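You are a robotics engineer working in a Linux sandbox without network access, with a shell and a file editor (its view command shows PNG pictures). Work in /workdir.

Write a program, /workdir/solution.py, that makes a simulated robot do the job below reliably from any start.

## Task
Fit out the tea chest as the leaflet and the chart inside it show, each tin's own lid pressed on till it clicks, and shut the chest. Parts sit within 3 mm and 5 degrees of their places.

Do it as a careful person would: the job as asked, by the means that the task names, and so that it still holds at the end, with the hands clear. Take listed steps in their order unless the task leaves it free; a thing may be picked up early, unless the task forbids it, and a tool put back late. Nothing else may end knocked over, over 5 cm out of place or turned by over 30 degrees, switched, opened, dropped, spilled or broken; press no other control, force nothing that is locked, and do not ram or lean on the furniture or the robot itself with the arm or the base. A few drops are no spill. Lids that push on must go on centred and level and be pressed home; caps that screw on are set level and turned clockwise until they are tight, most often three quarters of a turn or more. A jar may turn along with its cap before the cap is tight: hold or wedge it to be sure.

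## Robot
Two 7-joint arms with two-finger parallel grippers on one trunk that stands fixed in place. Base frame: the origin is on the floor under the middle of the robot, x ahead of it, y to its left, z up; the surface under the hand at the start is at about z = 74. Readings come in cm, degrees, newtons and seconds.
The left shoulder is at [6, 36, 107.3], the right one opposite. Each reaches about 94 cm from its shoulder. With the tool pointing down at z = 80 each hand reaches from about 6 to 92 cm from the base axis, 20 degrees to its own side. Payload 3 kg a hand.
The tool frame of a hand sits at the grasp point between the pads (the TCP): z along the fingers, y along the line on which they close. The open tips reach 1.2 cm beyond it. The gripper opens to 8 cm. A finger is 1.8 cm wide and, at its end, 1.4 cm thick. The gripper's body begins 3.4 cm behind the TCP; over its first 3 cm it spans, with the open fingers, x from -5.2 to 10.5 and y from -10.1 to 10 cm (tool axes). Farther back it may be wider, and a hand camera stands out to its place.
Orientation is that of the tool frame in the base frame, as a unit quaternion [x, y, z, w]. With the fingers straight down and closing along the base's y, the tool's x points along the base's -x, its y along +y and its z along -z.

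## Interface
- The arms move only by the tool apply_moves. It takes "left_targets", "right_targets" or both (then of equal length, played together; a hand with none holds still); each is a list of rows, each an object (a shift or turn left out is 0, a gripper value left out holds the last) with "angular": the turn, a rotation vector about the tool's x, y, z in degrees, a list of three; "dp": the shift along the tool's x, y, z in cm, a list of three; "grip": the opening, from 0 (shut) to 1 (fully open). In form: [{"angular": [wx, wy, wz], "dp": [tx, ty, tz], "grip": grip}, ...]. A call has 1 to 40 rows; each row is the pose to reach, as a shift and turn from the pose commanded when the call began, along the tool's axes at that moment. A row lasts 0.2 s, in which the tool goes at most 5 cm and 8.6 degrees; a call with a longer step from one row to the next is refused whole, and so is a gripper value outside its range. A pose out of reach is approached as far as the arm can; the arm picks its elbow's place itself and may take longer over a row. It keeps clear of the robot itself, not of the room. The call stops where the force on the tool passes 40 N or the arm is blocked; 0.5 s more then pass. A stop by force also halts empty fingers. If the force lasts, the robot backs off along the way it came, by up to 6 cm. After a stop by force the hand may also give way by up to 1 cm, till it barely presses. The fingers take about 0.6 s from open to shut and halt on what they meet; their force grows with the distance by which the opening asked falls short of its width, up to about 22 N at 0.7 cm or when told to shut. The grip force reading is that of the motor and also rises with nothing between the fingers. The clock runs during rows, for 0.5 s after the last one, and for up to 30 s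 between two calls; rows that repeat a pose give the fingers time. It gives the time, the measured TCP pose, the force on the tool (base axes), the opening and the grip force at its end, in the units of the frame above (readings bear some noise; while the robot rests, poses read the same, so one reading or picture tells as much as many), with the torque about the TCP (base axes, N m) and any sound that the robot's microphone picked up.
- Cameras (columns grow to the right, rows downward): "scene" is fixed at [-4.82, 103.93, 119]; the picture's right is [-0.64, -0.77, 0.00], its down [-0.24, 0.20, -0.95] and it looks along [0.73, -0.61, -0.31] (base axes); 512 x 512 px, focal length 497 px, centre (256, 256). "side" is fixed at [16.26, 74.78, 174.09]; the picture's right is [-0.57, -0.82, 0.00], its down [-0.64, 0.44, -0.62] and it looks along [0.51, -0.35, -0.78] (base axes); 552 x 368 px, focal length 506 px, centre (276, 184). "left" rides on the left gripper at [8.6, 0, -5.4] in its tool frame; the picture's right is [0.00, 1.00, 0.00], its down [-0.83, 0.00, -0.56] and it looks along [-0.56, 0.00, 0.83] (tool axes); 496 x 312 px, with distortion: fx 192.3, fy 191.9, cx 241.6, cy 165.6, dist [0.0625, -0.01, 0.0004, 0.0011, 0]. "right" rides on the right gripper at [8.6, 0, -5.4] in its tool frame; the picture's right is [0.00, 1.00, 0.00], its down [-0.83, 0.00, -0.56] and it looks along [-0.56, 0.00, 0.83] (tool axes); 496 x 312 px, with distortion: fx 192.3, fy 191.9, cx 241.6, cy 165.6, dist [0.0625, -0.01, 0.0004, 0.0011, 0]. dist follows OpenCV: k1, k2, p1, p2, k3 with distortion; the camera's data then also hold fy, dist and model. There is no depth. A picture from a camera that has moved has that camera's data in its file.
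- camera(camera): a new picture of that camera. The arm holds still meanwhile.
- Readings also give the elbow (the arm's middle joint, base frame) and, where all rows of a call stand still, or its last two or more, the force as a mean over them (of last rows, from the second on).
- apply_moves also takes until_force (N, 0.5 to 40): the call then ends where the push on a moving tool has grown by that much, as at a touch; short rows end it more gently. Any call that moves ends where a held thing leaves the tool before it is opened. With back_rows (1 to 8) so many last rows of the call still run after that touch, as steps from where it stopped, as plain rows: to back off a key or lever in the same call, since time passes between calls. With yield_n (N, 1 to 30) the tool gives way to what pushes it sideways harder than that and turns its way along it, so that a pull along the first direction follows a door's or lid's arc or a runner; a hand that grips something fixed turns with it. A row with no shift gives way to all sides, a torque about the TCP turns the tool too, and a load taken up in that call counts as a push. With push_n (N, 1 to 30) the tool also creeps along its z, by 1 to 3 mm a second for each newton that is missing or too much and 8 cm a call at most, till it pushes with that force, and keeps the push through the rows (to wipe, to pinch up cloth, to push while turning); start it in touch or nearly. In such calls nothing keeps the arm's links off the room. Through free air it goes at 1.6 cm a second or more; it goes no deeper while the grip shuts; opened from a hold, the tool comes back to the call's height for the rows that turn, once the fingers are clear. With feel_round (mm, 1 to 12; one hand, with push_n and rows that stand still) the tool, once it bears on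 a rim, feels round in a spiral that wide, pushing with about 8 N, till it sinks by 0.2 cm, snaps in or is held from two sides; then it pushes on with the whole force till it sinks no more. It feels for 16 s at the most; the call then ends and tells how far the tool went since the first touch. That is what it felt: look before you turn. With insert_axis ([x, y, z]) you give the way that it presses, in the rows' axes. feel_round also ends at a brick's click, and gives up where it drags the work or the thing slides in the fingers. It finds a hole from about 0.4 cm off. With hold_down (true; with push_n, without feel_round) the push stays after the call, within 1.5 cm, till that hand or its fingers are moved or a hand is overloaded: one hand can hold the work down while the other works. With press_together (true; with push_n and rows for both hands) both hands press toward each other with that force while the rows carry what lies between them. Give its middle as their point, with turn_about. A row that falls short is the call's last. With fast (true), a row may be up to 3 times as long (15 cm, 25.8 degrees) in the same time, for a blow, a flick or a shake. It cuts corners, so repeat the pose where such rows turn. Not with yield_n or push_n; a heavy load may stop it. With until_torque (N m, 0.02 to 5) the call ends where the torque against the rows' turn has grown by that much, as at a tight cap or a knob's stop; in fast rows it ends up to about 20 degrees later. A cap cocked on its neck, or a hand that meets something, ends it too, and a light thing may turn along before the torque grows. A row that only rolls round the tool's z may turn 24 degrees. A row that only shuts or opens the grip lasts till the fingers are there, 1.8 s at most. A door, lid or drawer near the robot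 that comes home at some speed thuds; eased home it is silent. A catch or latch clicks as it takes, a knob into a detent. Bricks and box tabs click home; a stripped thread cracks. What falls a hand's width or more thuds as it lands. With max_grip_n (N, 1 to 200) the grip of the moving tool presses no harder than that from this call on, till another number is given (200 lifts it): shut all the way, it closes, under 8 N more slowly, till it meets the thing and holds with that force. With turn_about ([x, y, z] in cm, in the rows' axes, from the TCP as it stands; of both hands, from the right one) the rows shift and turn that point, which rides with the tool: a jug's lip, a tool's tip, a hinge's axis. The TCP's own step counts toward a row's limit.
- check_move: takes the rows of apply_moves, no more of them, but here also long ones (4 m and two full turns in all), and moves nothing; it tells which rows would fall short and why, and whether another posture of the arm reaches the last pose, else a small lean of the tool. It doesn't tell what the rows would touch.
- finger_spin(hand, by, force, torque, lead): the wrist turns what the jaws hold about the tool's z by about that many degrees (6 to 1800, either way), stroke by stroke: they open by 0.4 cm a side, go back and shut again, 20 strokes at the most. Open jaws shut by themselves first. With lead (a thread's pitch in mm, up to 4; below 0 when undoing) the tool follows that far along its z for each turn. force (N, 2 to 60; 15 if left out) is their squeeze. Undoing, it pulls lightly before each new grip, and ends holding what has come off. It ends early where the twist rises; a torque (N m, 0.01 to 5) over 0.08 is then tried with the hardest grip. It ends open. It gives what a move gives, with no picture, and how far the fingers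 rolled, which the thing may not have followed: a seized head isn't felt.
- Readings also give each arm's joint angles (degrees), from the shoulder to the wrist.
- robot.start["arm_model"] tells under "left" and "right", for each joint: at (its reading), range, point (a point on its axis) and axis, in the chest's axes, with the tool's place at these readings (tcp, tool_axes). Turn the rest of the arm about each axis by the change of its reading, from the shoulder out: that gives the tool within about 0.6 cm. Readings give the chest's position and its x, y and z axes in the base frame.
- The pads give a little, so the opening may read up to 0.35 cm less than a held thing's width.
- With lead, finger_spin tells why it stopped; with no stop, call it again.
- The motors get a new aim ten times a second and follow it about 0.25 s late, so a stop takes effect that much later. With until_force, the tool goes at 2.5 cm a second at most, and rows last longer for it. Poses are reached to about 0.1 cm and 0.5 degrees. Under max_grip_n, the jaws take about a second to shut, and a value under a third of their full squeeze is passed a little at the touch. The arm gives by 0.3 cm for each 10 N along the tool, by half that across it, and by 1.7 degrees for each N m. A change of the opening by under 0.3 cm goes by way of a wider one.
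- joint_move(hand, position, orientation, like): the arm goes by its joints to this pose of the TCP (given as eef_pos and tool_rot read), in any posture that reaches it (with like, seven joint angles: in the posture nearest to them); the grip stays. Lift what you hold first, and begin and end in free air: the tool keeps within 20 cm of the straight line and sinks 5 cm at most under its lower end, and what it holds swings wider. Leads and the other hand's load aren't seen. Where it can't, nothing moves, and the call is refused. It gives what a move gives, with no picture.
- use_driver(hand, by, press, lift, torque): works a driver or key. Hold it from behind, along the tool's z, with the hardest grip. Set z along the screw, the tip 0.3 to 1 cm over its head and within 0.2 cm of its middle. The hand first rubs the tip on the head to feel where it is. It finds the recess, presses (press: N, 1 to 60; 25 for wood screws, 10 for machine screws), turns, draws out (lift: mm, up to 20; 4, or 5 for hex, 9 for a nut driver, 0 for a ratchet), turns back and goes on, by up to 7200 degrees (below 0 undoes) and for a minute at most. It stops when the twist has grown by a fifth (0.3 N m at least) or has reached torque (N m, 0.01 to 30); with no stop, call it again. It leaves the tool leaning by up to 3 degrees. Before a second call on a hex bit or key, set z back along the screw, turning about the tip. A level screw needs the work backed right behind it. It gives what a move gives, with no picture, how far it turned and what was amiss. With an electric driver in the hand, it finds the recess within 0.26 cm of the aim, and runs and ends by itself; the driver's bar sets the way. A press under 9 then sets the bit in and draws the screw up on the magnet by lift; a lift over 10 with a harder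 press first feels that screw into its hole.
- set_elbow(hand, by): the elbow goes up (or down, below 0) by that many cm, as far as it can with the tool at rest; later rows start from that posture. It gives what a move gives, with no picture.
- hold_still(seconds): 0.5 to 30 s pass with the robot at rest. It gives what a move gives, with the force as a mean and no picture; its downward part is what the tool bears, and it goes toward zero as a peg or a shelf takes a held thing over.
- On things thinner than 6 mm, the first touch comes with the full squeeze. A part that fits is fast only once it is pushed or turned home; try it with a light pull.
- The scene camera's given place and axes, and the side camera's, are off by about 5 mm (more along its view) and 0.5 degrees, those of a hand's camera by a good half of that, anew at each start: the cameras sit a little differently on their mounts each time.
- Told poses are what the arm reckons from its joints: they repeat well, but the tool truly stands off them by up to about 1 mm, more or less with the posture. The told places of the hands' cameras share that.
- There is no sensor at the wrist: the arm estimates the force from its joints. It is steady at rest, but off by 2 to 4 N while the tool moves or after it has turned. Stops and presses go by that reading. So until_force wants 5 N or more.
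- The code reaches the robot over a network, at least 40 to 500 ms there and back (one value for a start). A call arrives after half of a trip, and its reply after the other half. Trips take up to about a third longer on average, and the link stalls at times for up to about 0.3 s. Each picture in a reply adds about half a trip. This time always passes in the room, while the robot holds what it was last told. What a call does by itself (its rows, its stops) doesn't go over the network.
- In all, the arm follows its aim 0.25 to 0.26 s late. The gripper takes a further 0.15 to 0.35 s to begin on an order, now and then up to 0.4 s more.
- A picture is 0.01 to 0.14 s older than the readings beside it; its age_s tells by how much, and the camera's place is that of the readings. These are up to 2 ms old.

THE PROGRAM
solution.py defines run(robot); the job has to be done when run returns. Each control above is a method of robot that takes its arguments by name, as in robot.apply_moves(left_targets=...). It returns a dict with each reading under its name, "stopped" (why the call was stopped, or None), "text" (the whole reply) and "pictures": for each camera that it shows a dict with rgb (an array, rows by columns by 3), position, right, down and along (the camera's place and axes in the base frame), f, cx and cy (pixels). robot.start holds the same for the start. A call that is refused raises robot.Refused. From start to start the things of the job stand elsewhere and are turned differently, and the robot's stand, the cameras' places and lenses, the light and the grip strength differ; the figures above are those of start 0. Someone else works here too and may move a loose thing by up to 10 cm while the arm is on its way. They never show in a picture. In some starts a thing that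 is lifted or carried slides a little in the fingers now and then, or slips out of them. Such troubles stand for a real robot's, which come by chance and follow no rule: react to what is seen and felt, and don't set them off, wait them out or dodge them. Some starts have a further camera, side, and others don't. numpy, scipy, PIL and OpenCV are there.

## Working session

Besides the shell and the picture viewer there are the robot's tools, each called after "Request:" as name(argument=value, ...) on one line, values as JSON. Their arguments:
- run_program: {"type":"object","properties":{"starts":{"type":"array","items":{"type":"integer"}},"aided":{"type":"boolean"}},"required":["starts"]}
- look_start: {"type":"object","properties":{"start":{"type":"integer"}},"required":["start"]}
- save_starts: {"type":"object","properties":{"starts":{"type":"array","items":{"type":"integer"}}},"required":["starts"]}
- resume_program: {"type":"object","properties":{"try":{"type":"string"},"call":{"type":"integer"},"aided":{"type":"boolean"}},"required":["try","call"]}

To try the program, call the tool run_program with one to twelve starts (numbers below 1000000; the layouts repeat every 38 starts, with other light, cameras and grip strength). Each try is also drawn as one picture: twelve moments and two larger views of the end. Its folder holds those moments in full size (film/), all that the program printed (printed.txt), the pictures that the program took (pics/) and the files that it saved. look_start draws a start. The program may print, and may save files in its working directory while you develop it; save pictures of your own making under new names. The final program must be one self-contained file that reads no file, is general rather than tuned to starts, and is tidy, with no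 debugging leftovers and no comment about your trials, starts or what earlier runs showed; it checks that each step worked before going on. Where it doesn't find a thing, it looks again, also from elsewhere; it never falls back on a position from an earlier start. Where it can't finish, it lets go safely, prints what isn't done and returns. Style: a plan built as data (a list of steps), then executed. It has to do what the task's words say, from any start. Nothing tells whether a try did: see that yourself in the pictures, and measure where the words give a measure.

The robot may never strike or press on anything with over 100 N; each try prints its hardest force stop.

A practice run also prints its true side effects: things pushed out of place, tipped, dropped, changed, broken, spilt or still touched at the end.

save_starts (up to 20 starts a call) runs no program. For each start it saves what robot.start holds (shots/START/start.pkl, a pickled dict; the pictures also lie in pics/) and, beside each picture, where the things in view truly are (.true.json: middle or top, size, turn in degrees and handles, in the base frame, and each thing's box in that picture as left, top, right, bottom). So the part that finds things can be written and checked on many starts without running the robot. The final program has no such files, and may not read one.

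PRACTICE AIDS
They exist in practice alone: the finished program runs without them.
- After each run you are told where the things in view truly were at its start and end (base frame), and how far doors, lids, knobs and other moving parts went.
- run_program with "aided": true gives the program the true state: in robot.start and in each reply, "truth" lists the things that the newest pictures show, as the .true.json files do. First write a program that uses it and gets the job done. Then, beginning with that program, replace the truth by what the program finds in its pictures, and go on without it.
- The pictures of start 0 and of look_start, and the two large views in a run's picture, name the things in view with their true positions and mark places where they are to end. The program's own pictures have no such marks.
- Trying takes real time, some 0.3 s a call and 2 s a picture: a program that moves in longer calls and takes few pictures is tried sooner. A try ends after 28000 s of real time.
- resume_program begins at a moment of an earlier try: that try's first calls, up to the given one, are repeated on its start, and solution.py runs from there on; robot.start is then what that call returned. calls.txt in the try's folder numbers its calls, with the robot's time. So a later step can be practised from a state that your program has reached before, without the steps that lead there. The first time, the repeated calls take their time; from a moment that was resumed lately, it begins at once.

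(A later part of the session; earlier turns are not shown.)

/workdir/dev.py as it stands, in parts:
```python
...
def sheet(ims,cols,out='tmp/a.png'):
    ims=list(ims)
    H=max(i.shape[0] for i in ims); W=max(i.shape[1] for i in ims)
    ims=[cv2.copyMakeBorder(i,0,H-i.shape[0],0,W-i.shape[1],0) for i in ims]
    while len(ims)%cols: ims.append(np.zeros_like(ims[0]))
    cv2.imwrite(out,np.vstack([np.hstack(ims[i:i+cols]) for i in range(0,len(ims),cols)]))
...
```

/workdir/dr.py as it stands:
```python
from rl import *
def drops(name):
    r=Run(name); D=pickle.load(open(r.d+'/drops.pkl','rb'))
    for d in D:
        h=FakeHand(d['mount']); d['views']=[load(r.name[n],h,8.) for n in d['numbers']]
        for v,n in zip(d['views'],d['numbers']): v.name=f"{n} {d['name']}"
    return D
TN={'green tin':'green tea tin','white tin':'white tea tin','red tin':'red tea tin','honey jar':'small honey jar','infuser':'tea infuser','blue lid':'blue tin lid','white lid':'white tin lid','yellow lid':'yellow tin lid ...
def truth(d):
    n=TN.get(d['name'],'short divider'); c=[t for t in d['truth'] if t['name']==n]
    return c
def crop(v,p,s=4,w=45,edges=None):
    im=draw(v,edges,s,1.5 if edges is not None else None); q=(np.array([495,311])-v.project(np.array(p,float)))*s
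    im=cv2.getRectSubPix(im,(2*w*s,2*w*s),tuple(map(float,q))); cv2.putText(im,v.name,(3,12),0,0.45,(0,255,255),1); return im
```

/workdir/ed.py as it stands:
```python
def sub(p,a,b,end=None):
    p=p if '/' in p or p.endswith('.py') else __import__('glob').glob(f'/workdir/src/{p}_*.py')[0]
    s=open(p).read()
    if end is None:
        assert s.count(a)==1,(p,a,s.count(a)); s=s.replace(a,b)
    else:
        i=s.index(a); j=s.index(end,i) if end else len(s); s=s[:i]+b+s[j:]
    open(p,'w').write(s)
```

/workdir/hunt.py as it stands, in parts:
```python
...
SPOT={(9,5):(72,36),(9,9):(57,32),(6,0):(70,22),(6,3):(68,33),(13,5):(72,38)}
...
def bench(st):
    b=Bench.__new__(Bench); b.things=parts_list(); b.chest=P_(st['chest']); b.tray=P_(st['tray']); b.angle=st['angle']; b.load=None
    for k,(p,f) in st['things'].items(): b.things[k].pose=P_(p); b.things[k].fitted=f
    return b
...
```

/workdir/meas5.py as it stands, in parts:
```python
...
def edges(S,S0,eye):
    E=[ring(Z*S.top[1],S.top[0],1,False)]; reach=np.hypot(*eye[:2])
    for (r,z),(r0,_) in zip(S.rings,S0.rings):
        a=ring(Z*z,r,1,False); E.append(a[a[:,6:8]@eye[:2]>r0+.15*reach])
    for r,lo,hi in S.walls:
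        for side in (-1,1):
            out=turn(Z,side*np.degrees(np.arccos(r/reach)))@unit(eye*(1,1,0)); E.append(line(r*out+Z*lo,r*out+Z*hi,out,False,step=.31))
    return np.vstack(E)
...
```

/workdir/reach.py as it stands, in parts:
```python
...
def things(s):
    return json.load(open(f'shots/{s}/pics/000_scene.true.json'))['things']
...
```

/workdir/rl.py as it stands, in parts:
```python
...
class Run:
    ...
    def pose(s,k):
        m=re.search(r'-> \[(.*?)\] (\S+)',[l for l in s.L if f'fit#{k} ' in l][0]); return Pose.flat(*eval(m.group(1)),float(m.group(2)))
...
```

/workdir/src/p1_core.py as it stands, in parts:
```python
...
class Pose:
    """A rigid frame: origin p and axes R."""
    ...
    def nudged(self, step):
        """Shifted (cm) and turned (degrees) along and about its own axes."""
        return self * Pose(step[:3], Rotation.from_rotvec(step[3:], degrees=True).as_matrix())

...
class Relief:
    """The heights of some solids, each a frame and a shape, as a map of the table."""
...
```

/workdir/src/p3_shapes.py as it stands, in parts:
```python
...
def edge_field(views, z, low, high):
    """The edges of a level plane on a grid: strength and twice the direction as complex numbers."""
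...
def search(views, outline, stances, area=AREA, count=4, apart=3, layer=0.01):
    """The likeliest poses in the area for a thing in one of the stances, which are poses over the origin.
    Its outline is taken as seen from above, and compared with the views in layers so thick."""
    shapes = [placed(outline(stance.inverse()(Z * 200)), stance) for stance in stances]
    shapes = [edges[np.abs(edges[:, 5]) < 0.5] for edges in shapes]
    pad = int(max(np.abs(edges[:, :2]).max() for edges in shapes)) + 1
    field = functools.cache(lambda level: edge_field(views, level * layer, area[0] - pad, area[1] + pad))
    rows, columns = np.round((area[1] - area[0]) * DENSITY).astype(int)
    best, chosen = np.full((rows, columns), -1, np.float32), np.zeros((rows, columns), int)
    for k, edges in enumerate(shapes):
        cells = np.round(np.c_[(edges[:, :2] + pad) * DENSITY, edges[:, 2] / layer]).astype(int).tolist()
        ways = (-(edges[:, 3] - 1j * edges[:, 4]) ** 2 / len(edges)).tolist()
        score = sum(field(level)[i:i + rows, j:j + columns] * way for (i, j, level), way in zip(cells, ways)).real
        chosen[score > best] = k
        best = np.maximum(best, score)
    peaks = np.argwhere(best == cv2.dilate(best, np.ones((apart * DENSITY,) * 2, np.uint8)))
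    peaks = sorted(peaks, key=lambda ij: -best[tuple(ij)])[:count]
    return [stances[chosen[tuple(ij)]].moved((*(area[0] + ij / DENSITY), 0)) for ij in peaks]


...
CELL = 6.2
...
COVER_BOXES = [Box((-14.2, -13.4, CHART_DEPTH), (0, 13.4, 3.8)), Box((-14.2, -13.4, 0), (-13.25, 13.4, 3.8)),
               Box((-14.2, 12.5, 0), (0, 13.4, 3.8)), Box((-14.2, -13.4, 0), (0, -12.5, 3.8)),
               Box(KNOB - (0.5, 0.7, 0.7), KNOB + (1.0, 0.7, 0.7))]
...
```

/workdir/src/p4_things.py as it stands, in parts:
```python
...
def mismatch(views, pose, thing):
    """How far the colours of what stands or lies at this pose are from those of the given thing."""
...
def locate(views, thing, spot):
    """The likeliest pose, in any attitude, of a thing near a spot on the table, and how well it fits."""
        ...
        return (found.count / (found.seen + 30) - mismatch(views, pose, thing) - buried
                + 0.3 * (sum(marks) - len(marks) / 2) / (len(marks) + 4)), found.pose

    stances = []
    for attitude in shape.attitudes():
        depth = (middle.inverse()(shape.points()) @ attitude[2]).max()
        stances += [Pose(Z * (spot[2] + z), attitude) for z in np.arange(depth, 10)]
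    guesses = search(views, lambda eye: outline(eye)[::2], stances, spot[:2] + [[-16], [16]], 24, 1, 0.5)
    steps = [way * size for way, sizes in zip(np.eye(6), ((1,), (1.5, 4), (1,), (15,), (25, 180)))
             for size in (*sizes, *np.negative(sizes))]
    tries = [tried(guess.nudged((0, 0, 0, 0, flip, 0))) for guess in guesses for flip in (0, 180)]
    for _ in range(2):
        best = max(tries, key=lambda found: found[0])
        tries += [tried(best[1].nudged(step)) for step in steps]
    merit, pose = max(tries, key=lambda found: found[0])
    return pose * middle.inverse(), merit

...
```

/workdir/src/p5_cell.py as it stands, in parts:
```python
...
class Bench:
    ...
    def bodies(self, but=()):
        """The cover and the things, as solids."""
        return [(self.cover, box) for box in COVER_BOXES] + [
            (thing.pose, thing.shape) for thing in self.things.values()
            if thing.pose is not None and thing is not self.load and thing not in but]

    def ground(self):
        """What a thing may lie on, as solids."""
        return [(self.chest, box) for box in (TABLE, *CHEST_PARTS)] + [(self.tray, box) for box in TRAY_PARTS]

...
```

View /workdir/tmp/a.png

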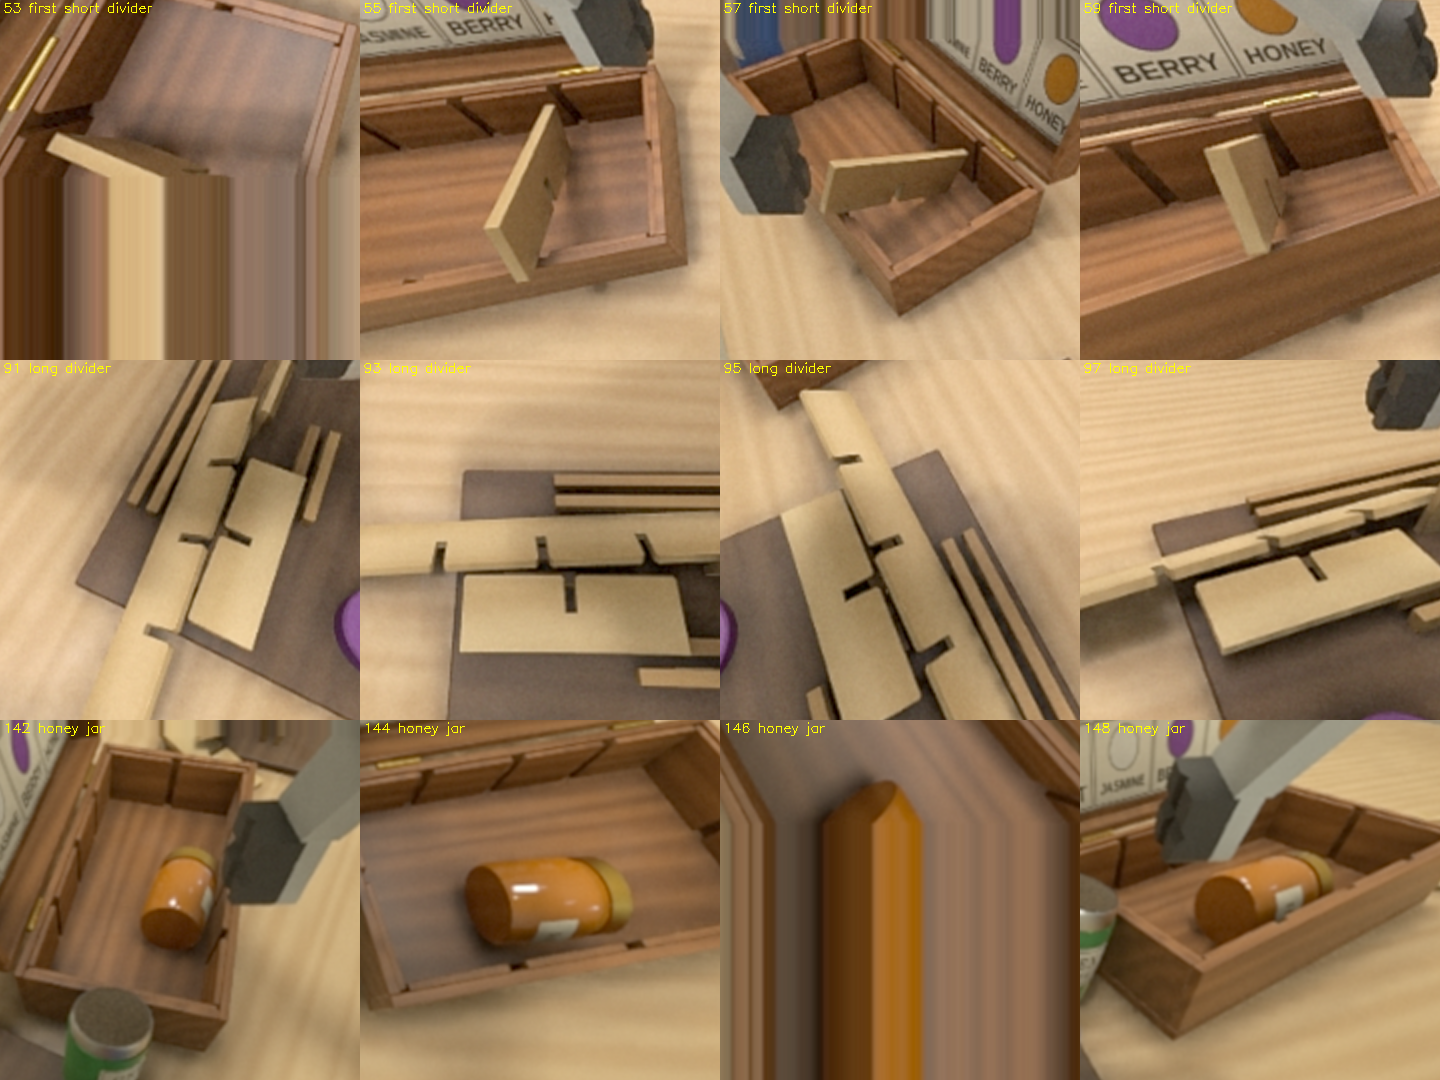

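```bash
cd /workdir && cat > t23.py <<'E'
from hunt import *
import dev
for s,i,c in ((6,0,(69.6,22.6,79.4)),(9,5,(70.4,31.4,77.4))):
    d=drops(f'025_start{s}')[i]; b=bench(d['state']); th=b.things[d['name']]; V=d['views']
    rel=Relief(b.ground()+b.bodies()[len(COVER_BOXES):])
    for v in V: v.relief=rel
    f0=dev.fit; L=[]
    def f(views,outline,pose,*a):
        r=f0(views,outline,pose,*a); L.append((pose,r)); return r
    dev.fit=f
    P,m=locate(V,th,np.array([*SPOT[s,i],74.0])); dev.fit=f0
    print(truth(d)[0] if i else [t for t in truth(d) if t['tilt']])
    for k,(g,r) in enumerate(L[:48:2]): print(k,g.p.round(1),round(g.tilt),round(g.yaw),'->',r.pose.p.round(1),round(r.pose.tilt),r.count,r.seen,'*' if np.linalg.norm(g.p-c)<2.5 else '')
E
OMP_NUM_THREADS=1 python t23.py
```

```text
[{'name': 'short divider', 'centre': [69.6, 22.6, 79.4], 'size': [12.5, 0.6, 4.0], 'yaw': 17.0, 'tilt': 26, 'foot_top_z': [74.9, 83.8]}]
0 [71.7 15.3 78. ] 0 101 -> [71.8 15.3 77.7] 1 153 291 
1 [80.3 28.  77.3] 60 7 -> [80.1 27.8 77.5] 56 89 125 
2 [77.7 25.7 80.3] 60 14 -> [77.9 25.7 80.2] 71 153 301 
3 [72.  16.3 75.3] 60 101 -> [71.6 16.5 75.2] 70 109 267 
4 [77.7 25.  80.3] 60 14 -> [77.7 24.9 80.3] 71 143 283 
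5 [60.7 21.  75.3] 60 14 -> [60.6 21.3 75.2] 64 72 253 
6 [60.7  8.7 75.3] 60 86 -> [60.5  8.5 75.1] 68 114 370 
7 [61.  20.3 75.3] 60 14 -> [61.  20.2 75. ] 59 90 271 
8 [73.  16.7 75.3] 60 101 -> [72.9 16.9 75.2] 72 99 242 
9 [70.  14.3 79. ] 0 101 -> [69.9 14.3 79.1] 5 145 323 
10 [77.  24.7 81.3] 60 14 -> [77.2 24.5 81.2] 63 124 252 
11 [80.3 29.  77.3] 60 7 -> [79.9 28.8 77.5] 59 84 123 
12 [78.7 32.  78.3] 60 14 -> [78.1 31.6 78.6] 58 78 118 
13 [62.  20.3 79. ] 0 14 -> [62.1 20.6 78.9] 4 125 246 
14 [77.3 26.7 80.3] 60 14 -> [77.6 26.9 80.2] 71 130 275 
15 [80.  31.  77.3] 60 7 -> [79.6 30.8 77.4] 60 75 121 
16 [61.7  8.7 75.3] 60 86 -> [61.9  8.5 75.1] 68 105 370 
17 [59.7 22.3 75.3] 60 0 -> [59.8 22.3 75.2] 61 85 269 
18 [79.3 29.  78.3] 60 14 -> [78.8 28.8 78.5] 57 79 121 
19 [81.3 26.3 77. ] 0 14 -> [81.5 26.6 76.8] 6 107 216 
20 [60.   8.7 75.3] 60 94 -> [60.1  8.7 75.3] 77 128 341 
21 [78.  23.7 80.3] 60 14 -> [78.1 23.9 80.1] 62 114 256 
22 [65.   8.7 75.3] 60 86 -> [64.8  8.5 74.9] 66 116 370 
23 [59.7 23.  75.3] 60 0 -> [59.7 22.9 75.5] 57 83 262 
{'name': 'small honey jar', 'centre': [70.4, 31.4, 77.4], 'size': [4.8, 4.8, 6.4], 'yaw': 5.0, 'tilt': 90, 'foot_top_z': [74.5, 80.3]}
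0 [80.7 35.  77.7] 60 15 -> [80.5 35.  77.7] 61 97 234 
1 [79.7 40.3 77.7] 60 15 -> [80. 40. 77.] 61 127 253 
2 [81.  34.3 77.7] 60 15 -> [80.6 34.2 77.9] 66 75 220 
3 [80.3 36.  77.7] 60 15 -> [80.5 36.  77.5] 62 98 238 
4 [81.  33.7 77.7] 60 15 -> [80.8 33.5 77.8] 61 76 213 
5 [81.  33.  77.7] 60 15 -> [80.8 33.1 77.9] 60 86 250 
6 [80.  39.3 77.7] 60 15 -> [79.9 39.3 77.5] 59 104 264 
7 [80.3 37.7 77.7] 60 15 -> [80.2 37.6 77.7] 67 108 275 
8 [80.  38.7 77.7] 60 15 -> [80.1 38.8 77.1] 61 90 232 
9 [79.7 36.7 78.7] 60 15 -> [79.7 36.6 78.6] 61 102 275 
10 [79.3 38.3 78.7] 60 15 -> [79.6 38.2 78.2] 61 109 288 
11 [75.3 37.7 82.7] 60 15 -> [75.5 37.4 82.4] 60 93 313 
12 [64.  51.3 78.2] 0 0 -> [63.8 51.  77.9] 1 145 210 
13 [83.3 38.7 81.7] 60 15 -> [83.2 38.6 81.9] 58 150 292 
14 [70.3 45.3 77.2] 0 0 -> [70.7 45.5 77.1] 7 146 306 
15 [75.  35.  80.7] 60 15 -> [75.3 35.  80.4] 58 96 313 
16 [75.7 40.3 81.7] 60 15 -> [75.7 40.2 81.6] 59 120 363 
17 [76.3 35.  77.7] 60 15 -> [76.1 35.  78. ] 61 116 296 
18 [75.  35.7 80.7] 60 15 -> [75.3 35.5 80.4] 60 103 307 
19 [75.7 39.7 81.7] 60 15 -> [75.7 39.8 81.6] 59 115 360 
20 [79.3 35.  81.7] 60 15 -> [79.6 35.  81.3] 59 121 272 
21 [77.7 34.3 82.7] 60 15 -> [77.8 34.1 82.6] 59 96 249 
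22 [75.3 34.3 80.7] 60 15 -> [75.3 34.6 80.7] 60 89 273 
23 [79.  40.3 78.7] 60 15 -> [79.1 39.9 78.5] 59 124 284 
```

```bash
cd /workdir && python - <<'E'
from ed import sub
sub('p3','''        ways = (-(edges[:, 3] - 1j * edges[:, 4]) ** 2 / len(edges)).tolist()
''','''        ways = -(edges[:, 3] - 1j * edges[:, 4]) ** 2
        ways -= 0.7 * ways.mean()
        ways = (ways / np.abs(ways).sum()).tolist()
''')
sub('p4','''((1,), (1.5, 4), (1,), (15,), (25, 180))''','''((1,), (1.5, 4, CELL), (1,), (15,), (25, 180))''')
sub('hunt.py','b.bodies()[len(COVER_BOXES):]','b.bodies()')
sub('t23.py','b.bodies()[len(COVER_BOXES):]','b.bodies()')
sub('t23.py',"""print(k,g.p.round(1)""","""print(k,round(min(mismatch(V,g.nudged((0,0,0,0,f,0))*Pose(-Z*th.shape.height/2),th) for f in (0,180)),2),g.p.round(1)""")
E
OMP_NUM_THREADS=1 python t23.py
```

```text
[{'name': 'short divider', 'centre': [69.6, 22.6, 79.4], 'size': [12.5, 0.6, 4.0], 'yaw': 17.0, 'tilt': 26, 'foot_top_z': [74.9, 83.8]}]
0 0.26 [77.7 25.7 80.3] 60 14 -> [77.9 25.7 80.2] 71 150 298 
1 0.12 [72.  16.3 75.3] 60 101 -> [71.6 16.5 75.2] 70 109 267 
2 0.25 [77.7 25.  80.3] 60 14 -> [77.7 24.9 80.3] 71 140 278 
3 0.05 [60.7 21.  75.3] 60 14 -> [60.6 21.3 75.2] 64 72 253 
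4 0.05 [60.7  8.7 75.3] 60 86 -> [60.5  8.5 75.1] 68 114 370 
5 0.05 [61.  20.3 75.3] 60 14 -> [61.  20.2 75. ] 59 90 271 
6 0.17 [73.  16.7 75.3] 60 101 -> [72.9 16.9 75.2] 72 99 242 
7 0.25 [78.  23.7 80.3] 60 14 -> [78.3 23.7 80.2] 71 149 269 
8 0.24 [77.  24.7 81.3] 60 14 -> [77.2 24.5 81.2] 63 120 246 
9 0.26 [77.3 26.7 80.3] 60 14 -> [77.6 26.9 80.2] 71 130 275 
10 0.05 [61.7  8.7 75.3] 60 86 -> [61.9  8.5 75.1] 68 105 370 
11 0.05 [59.7 22.3 75.3] 60 0 -> [59.8 22.3 75.2] 61 85 269 
12 0.05 [60.   8.7 75.3] 60 94 -> [60.1  8.7 75.3] 77 128 341 
13 0.05 [65.   8.7 75.3] 60 86 -> [64.8  8.5 74.9] 66 116 370 
14 0.05 [59.7 23.  75.3] 60 0 -> [59.7 22.9 75.5] 57 83 262 
15 0.05 [59.7 24.3 75.3] 60 0 -> [59.8 24.3 75.1] 61 62 241 
16 0.05 [62.7  8.7 75.3] 60 86 -> [62.6  8.6 75.2] 66 107 370 
17 0.05 [64.3  8.7 75.3] 60 86 -> [64.4  8.6 75.1] 69 116 370 
18 0.05 [59.7 25.  75.3] 60 0 -> [59.8 25.1 75.3] 64 54 198 
19 0.05 [55.7 15.7 75.3] 60 0 -> [55.8 15.6 75.1] 57 96 314 
20 0.05 [60.3 23.  75.3] 60 14 -> [60.4 22.9 75.1] 64 76 222 
21 0.05 [59.7 26.  75.3] 60 0 -> [59.8 26.1 75.3] 62 54 176 
22 0.05 [66.   8.7 75.3] 60 86 -> [65.9  8.5 75. ] 69 116 370 
23 0.05 [56.  17.7 76.3] 60 0 -> [56.1 17.7 76. ] 58 112 300 
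{'name': 'small honey jar', 'centre': [70.4, 31.4, 77.4], 'size': [4.8, 4.8, 6.4], 'yaw': 5.0, 'tilt': 90, 'foot_top_z': [74.5, 80.3]}
0 0.49 [64.  51.3 78.2] 0 0 -> [63.8 51.  77.9] 1 145 210 
1 0.35 [70.3 45.3 77.2] 0 0 -> [70.7 45.5 77.1] 7 146 306 
2 0.43 [71.  45.3 77.2] 0 0 -> [70.9 45.4 77.6] 4 201 325 
3 0.49 [64.  50.7 78.2] 0 0 -> [63.8 50.8 78. ] 1 125 208 
4 0.51 [70.7 46.  78.7] 15 90 -> [70.7 45.8 78. ] 14 215 311 
5 0.11 [70.7 32.7 77.4] 90 90 -> [70.4 32.6 77.4] 88 151 290 *
6 0.67 [63.3 51.  78.2] 0 0 -> [63.5 50.9 78. ] 0 143 188 
7 0.22 [75.7 40.  81.7] 60 15 -> [75.6 40.1 81.7] 59 114 364 
8 0.22 [75.7 40.7 81.7] 60 15 -> [75.7 40.6 81.5] 59 134 362 
9 0.18 [76.3 34.7 77.7] 60 0 -> [76.2 34.5 77.8] 62 96 287 
10 0.28 [75.  35.3 80.7] 60 0 -> [75.2 35.2 80.4] 58 86 298 
11 0.11 [77.7 33.  77.7] 60 15 -> [77.6 32.8 77.8] 63 114 277 
12 0.26 [75.7 36.3 77.7] 60 0 -> [75.9 36.3 77.5] 59 95 293 
13 0.16 [68.3 34.3 77.7] 60 15 -> [68.4 34.4 77.5] 60 79 266 
14 0.24 [75.3 37.3 82.7] 60 15 -> [75.3 37.3 82.6] 58 92 312 
15 0.11 [70.3 33.3 78.4] 90 90 -> [70.3 33.  77.7] 87 115 292 *
16 0.23 [74.3 36.  81.7] 60 15 -> [74.3 36.1 82. ] 58 107 306 
17 0.19 [77.7 34.3 82.7] 60 15 -> [77.8 34.1 82.6] 59 96 249 
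18 0.18 [82.  34.  80.7] 60 15 -> [82.  34.  80.8] 62 73 218 
19 0.26 [74.7 38.3 83.7] 60 15 -> [74.8 38.3 83.5] 61 81 329 
20 0.42 [70.7 47.  78. ] 35 90 -> [70.7 45.9 78. ] 17 187 318 
21 0.15 [82.7 33.3 79.7] 60 15 -> [82.9 33.2 79.4] 61 67 197 
22 0.37 [72.3 44.3 78. ] 35 150 -> [72.1 44.6 77.9] 30 144 310 
23 0.22 [73.7 36.3 82.7] 60 15 -> [73.7 36.3 82.7] 63 101 278 
```

```bash
cd /workdir && cat > t24.py <<'E'
from hunt import *
s,i,c=6,0,np.array((69.6,22.6,79.4))
d=drops(f'025_start{s}')[i]; b=bench(d['state']); th=b.things[d['name']]; V=d['views']
rel=Relief(b.ground()+b.bodies())
for v in V: v.relief=rel
ims=[]
for z in (74.5,75,76,78,80,81,82,83):
    f=edge_field(V,z,np.array([52,4.]),np.array([88,40.]))
    hsv=np.stack([(np.angle(f)/np.pi*90+90),np.full(f.shape,255),np.clip(np.abs(f)*400,0,255)],-1).astype('uint8')
    im=cv2.resize(cv2.cvtColor(hsv,cv2.COLOR_HSV2BGR)[::-1,::-1],None,fx=3,fy=3,interpolation=0); cv2.putText(im,f'{z} {np.abs(f).max():.2f}',(3,12),0,0.45,(255,255,255),1); ims.append(im)
sheet(ims,4)
E
python t24.py
```

```text
(no output)
```

View /workdir/tmp/a.png

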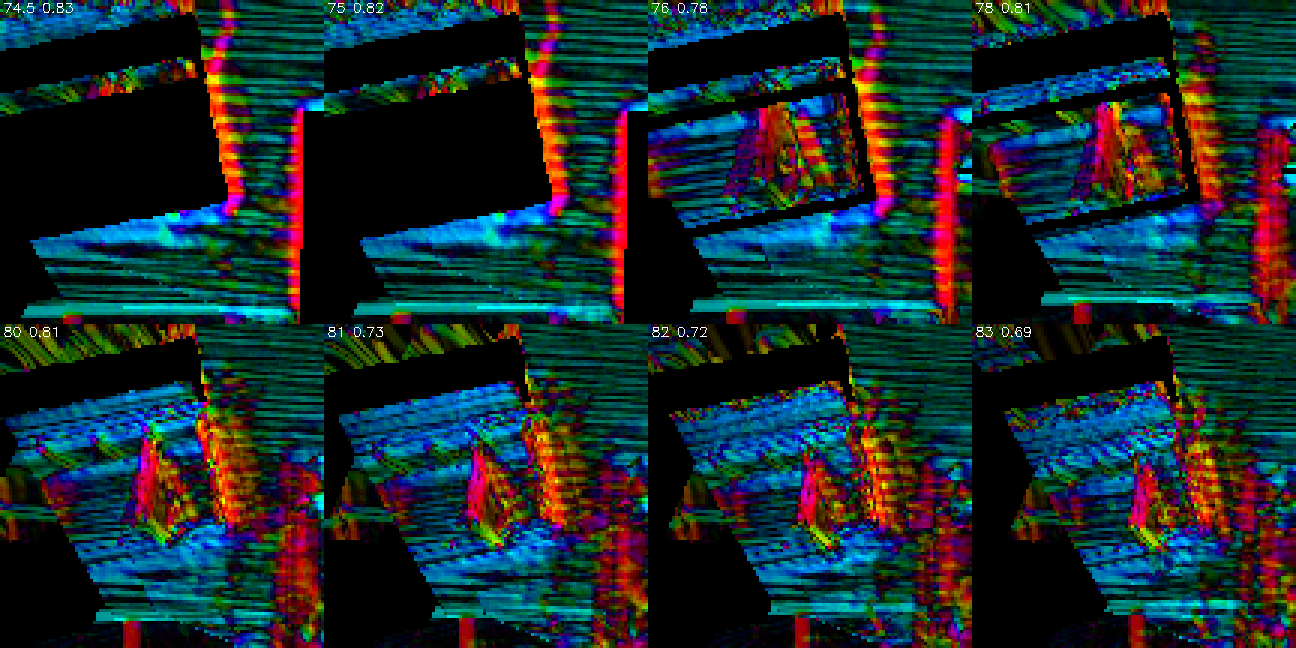

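```bash
cd /workdir && python - <<'E'
from ed import sub
sub('p3','''        total = total + near * (slope ** 2).sum(2) / ((np.abs(slope) ** 2).sum(2) + 80)
''','''        strongest = cv2.dilate((np.abs(slope) ** 2).sum(2), np.ones((3, 3), np.uint8))
        total = total + near * (slope ** 2).sum(2) / (strongest + 80)
''')
sub('p4','''[[-16], [16]], 24, 1, 0.5)''','''[[-16], [16]], 60, 1, 0.5)''')
E
time OMP_NUM_THREADS=1 python hunt.py "[(s,i) for s in (6,9,13) for i in (0,1,2,3,5,8,9,10) if s!=13 or i<8]"
```

```text
6 0 first short divider t18 m0.38 c0.06 [69.6 12.4 75.4] tilt 67   true [([69.6, 22.6, 79.4], 26)]
6 1 second short divider t18 m0.90 c0.05 [65.8 -0.9 76.4] tilt 90   true [([65.9, -0.9, 76.4], 90), ([69.6, 22.6, 79.4], 26)]
6 2 long divider t33 m0.63 c0.06 [70.   0.7 76.3] tilt 54   true [([70.0, 0.7, 76.3], 54)]
6 3 green tin t10 m0.44 c0.16 [66.7 31.  78.2] tilt 11   true [([66.4, 31.3, 78.1], 0)]
6 5 honey jar t9 m0.64 c0.08 [71.2 47.7 78. ] tilt 0   true [([71.1, 47.7, 78.1], 0)]
6 8 blue lid t9 m0.66 c0.10 [ 56.8 -17.5  75.5] tilt 0   true []
6 9 white lid t9 m0.71 c0.04 [56.8 13.9 74.4] tilt 176   true []
6 10 yellow lid t9 m0.77 c0.04 [48.2  1.  75.5] tilt 0   true [([48.2, 0.9, 75.6], 0)]
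9 0 first short divider t17 m0.94 c0.08 [64.3 -7.4 76.4] tilt 91   true [([64.2, -7.4, 76.4], 90)]
9 1 second short divider t17 m0.78 c0.04 [74.6  8.5 74.8] tilt 97   true [([74.4, 8.5, 75.0], 96), ([64.2, -7.4, 76.4], 90)]
9 2 long divider t31 m0.66 c0.08 [76.3 -4.  76.1] tilt 112   true [([76.3, -4.0, 76.1], 112)]
9 3 green tin t10 m0.53 c0.09 [71.  45.5 77.8] tilt 11   true [([70.6, 45.7, 77.9], 14)]
9 5 honey jar t9 m0.62 c0.11 [70.4 31.6 77.5] tilt 88   true [([70.4, 31.4, 77.4], 90)]
9 8 blue lid t7 m0.82 c0.11 [62.4 15.4 74.6] tilt 180   true []
9 9 white lid t8 m0.67 c0.06 [55.6 34.2 74.8] tilt 178   true []
9 10 yellow lid t9 m0.71 c0.14 [65.4 16.8 75.5] tilt 19   true [([65.3, 16.8, 75.5], 20)]
13 0 first short divider t16 m0.79 c0.13 [64.7 -9.7 76.2] tilt 118   true [([64.6, -9.7, 76.1], 119)]
13 1 second short divider t16 m0.75 c0.04 [64.2 -1.8 76.3] tilt 74   true [([64.1, -1.8, 76.2], 74), ([64.8, -9.7, 76.5], 106)]
13 2 long divider t31 m0.56 c0.20 [70.3 -7.9 76.9] tilt 1   true [([70.2, -7.9, 76.9], 0)]
13 3 green tin t9 m0.42 c0.23 [72.2 48.2 78.1] tilt 179   true [([72.1, 48.2, 78.0], 180)]
13 5 honey jar t9 m0.59 c0.11 [73.7 35.6 77.4] tilt 89   true [([73.7, 35.5, 77.4], 90)]
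real	2m48.124s
user	5m12.600s
sys	0m1.053s
```

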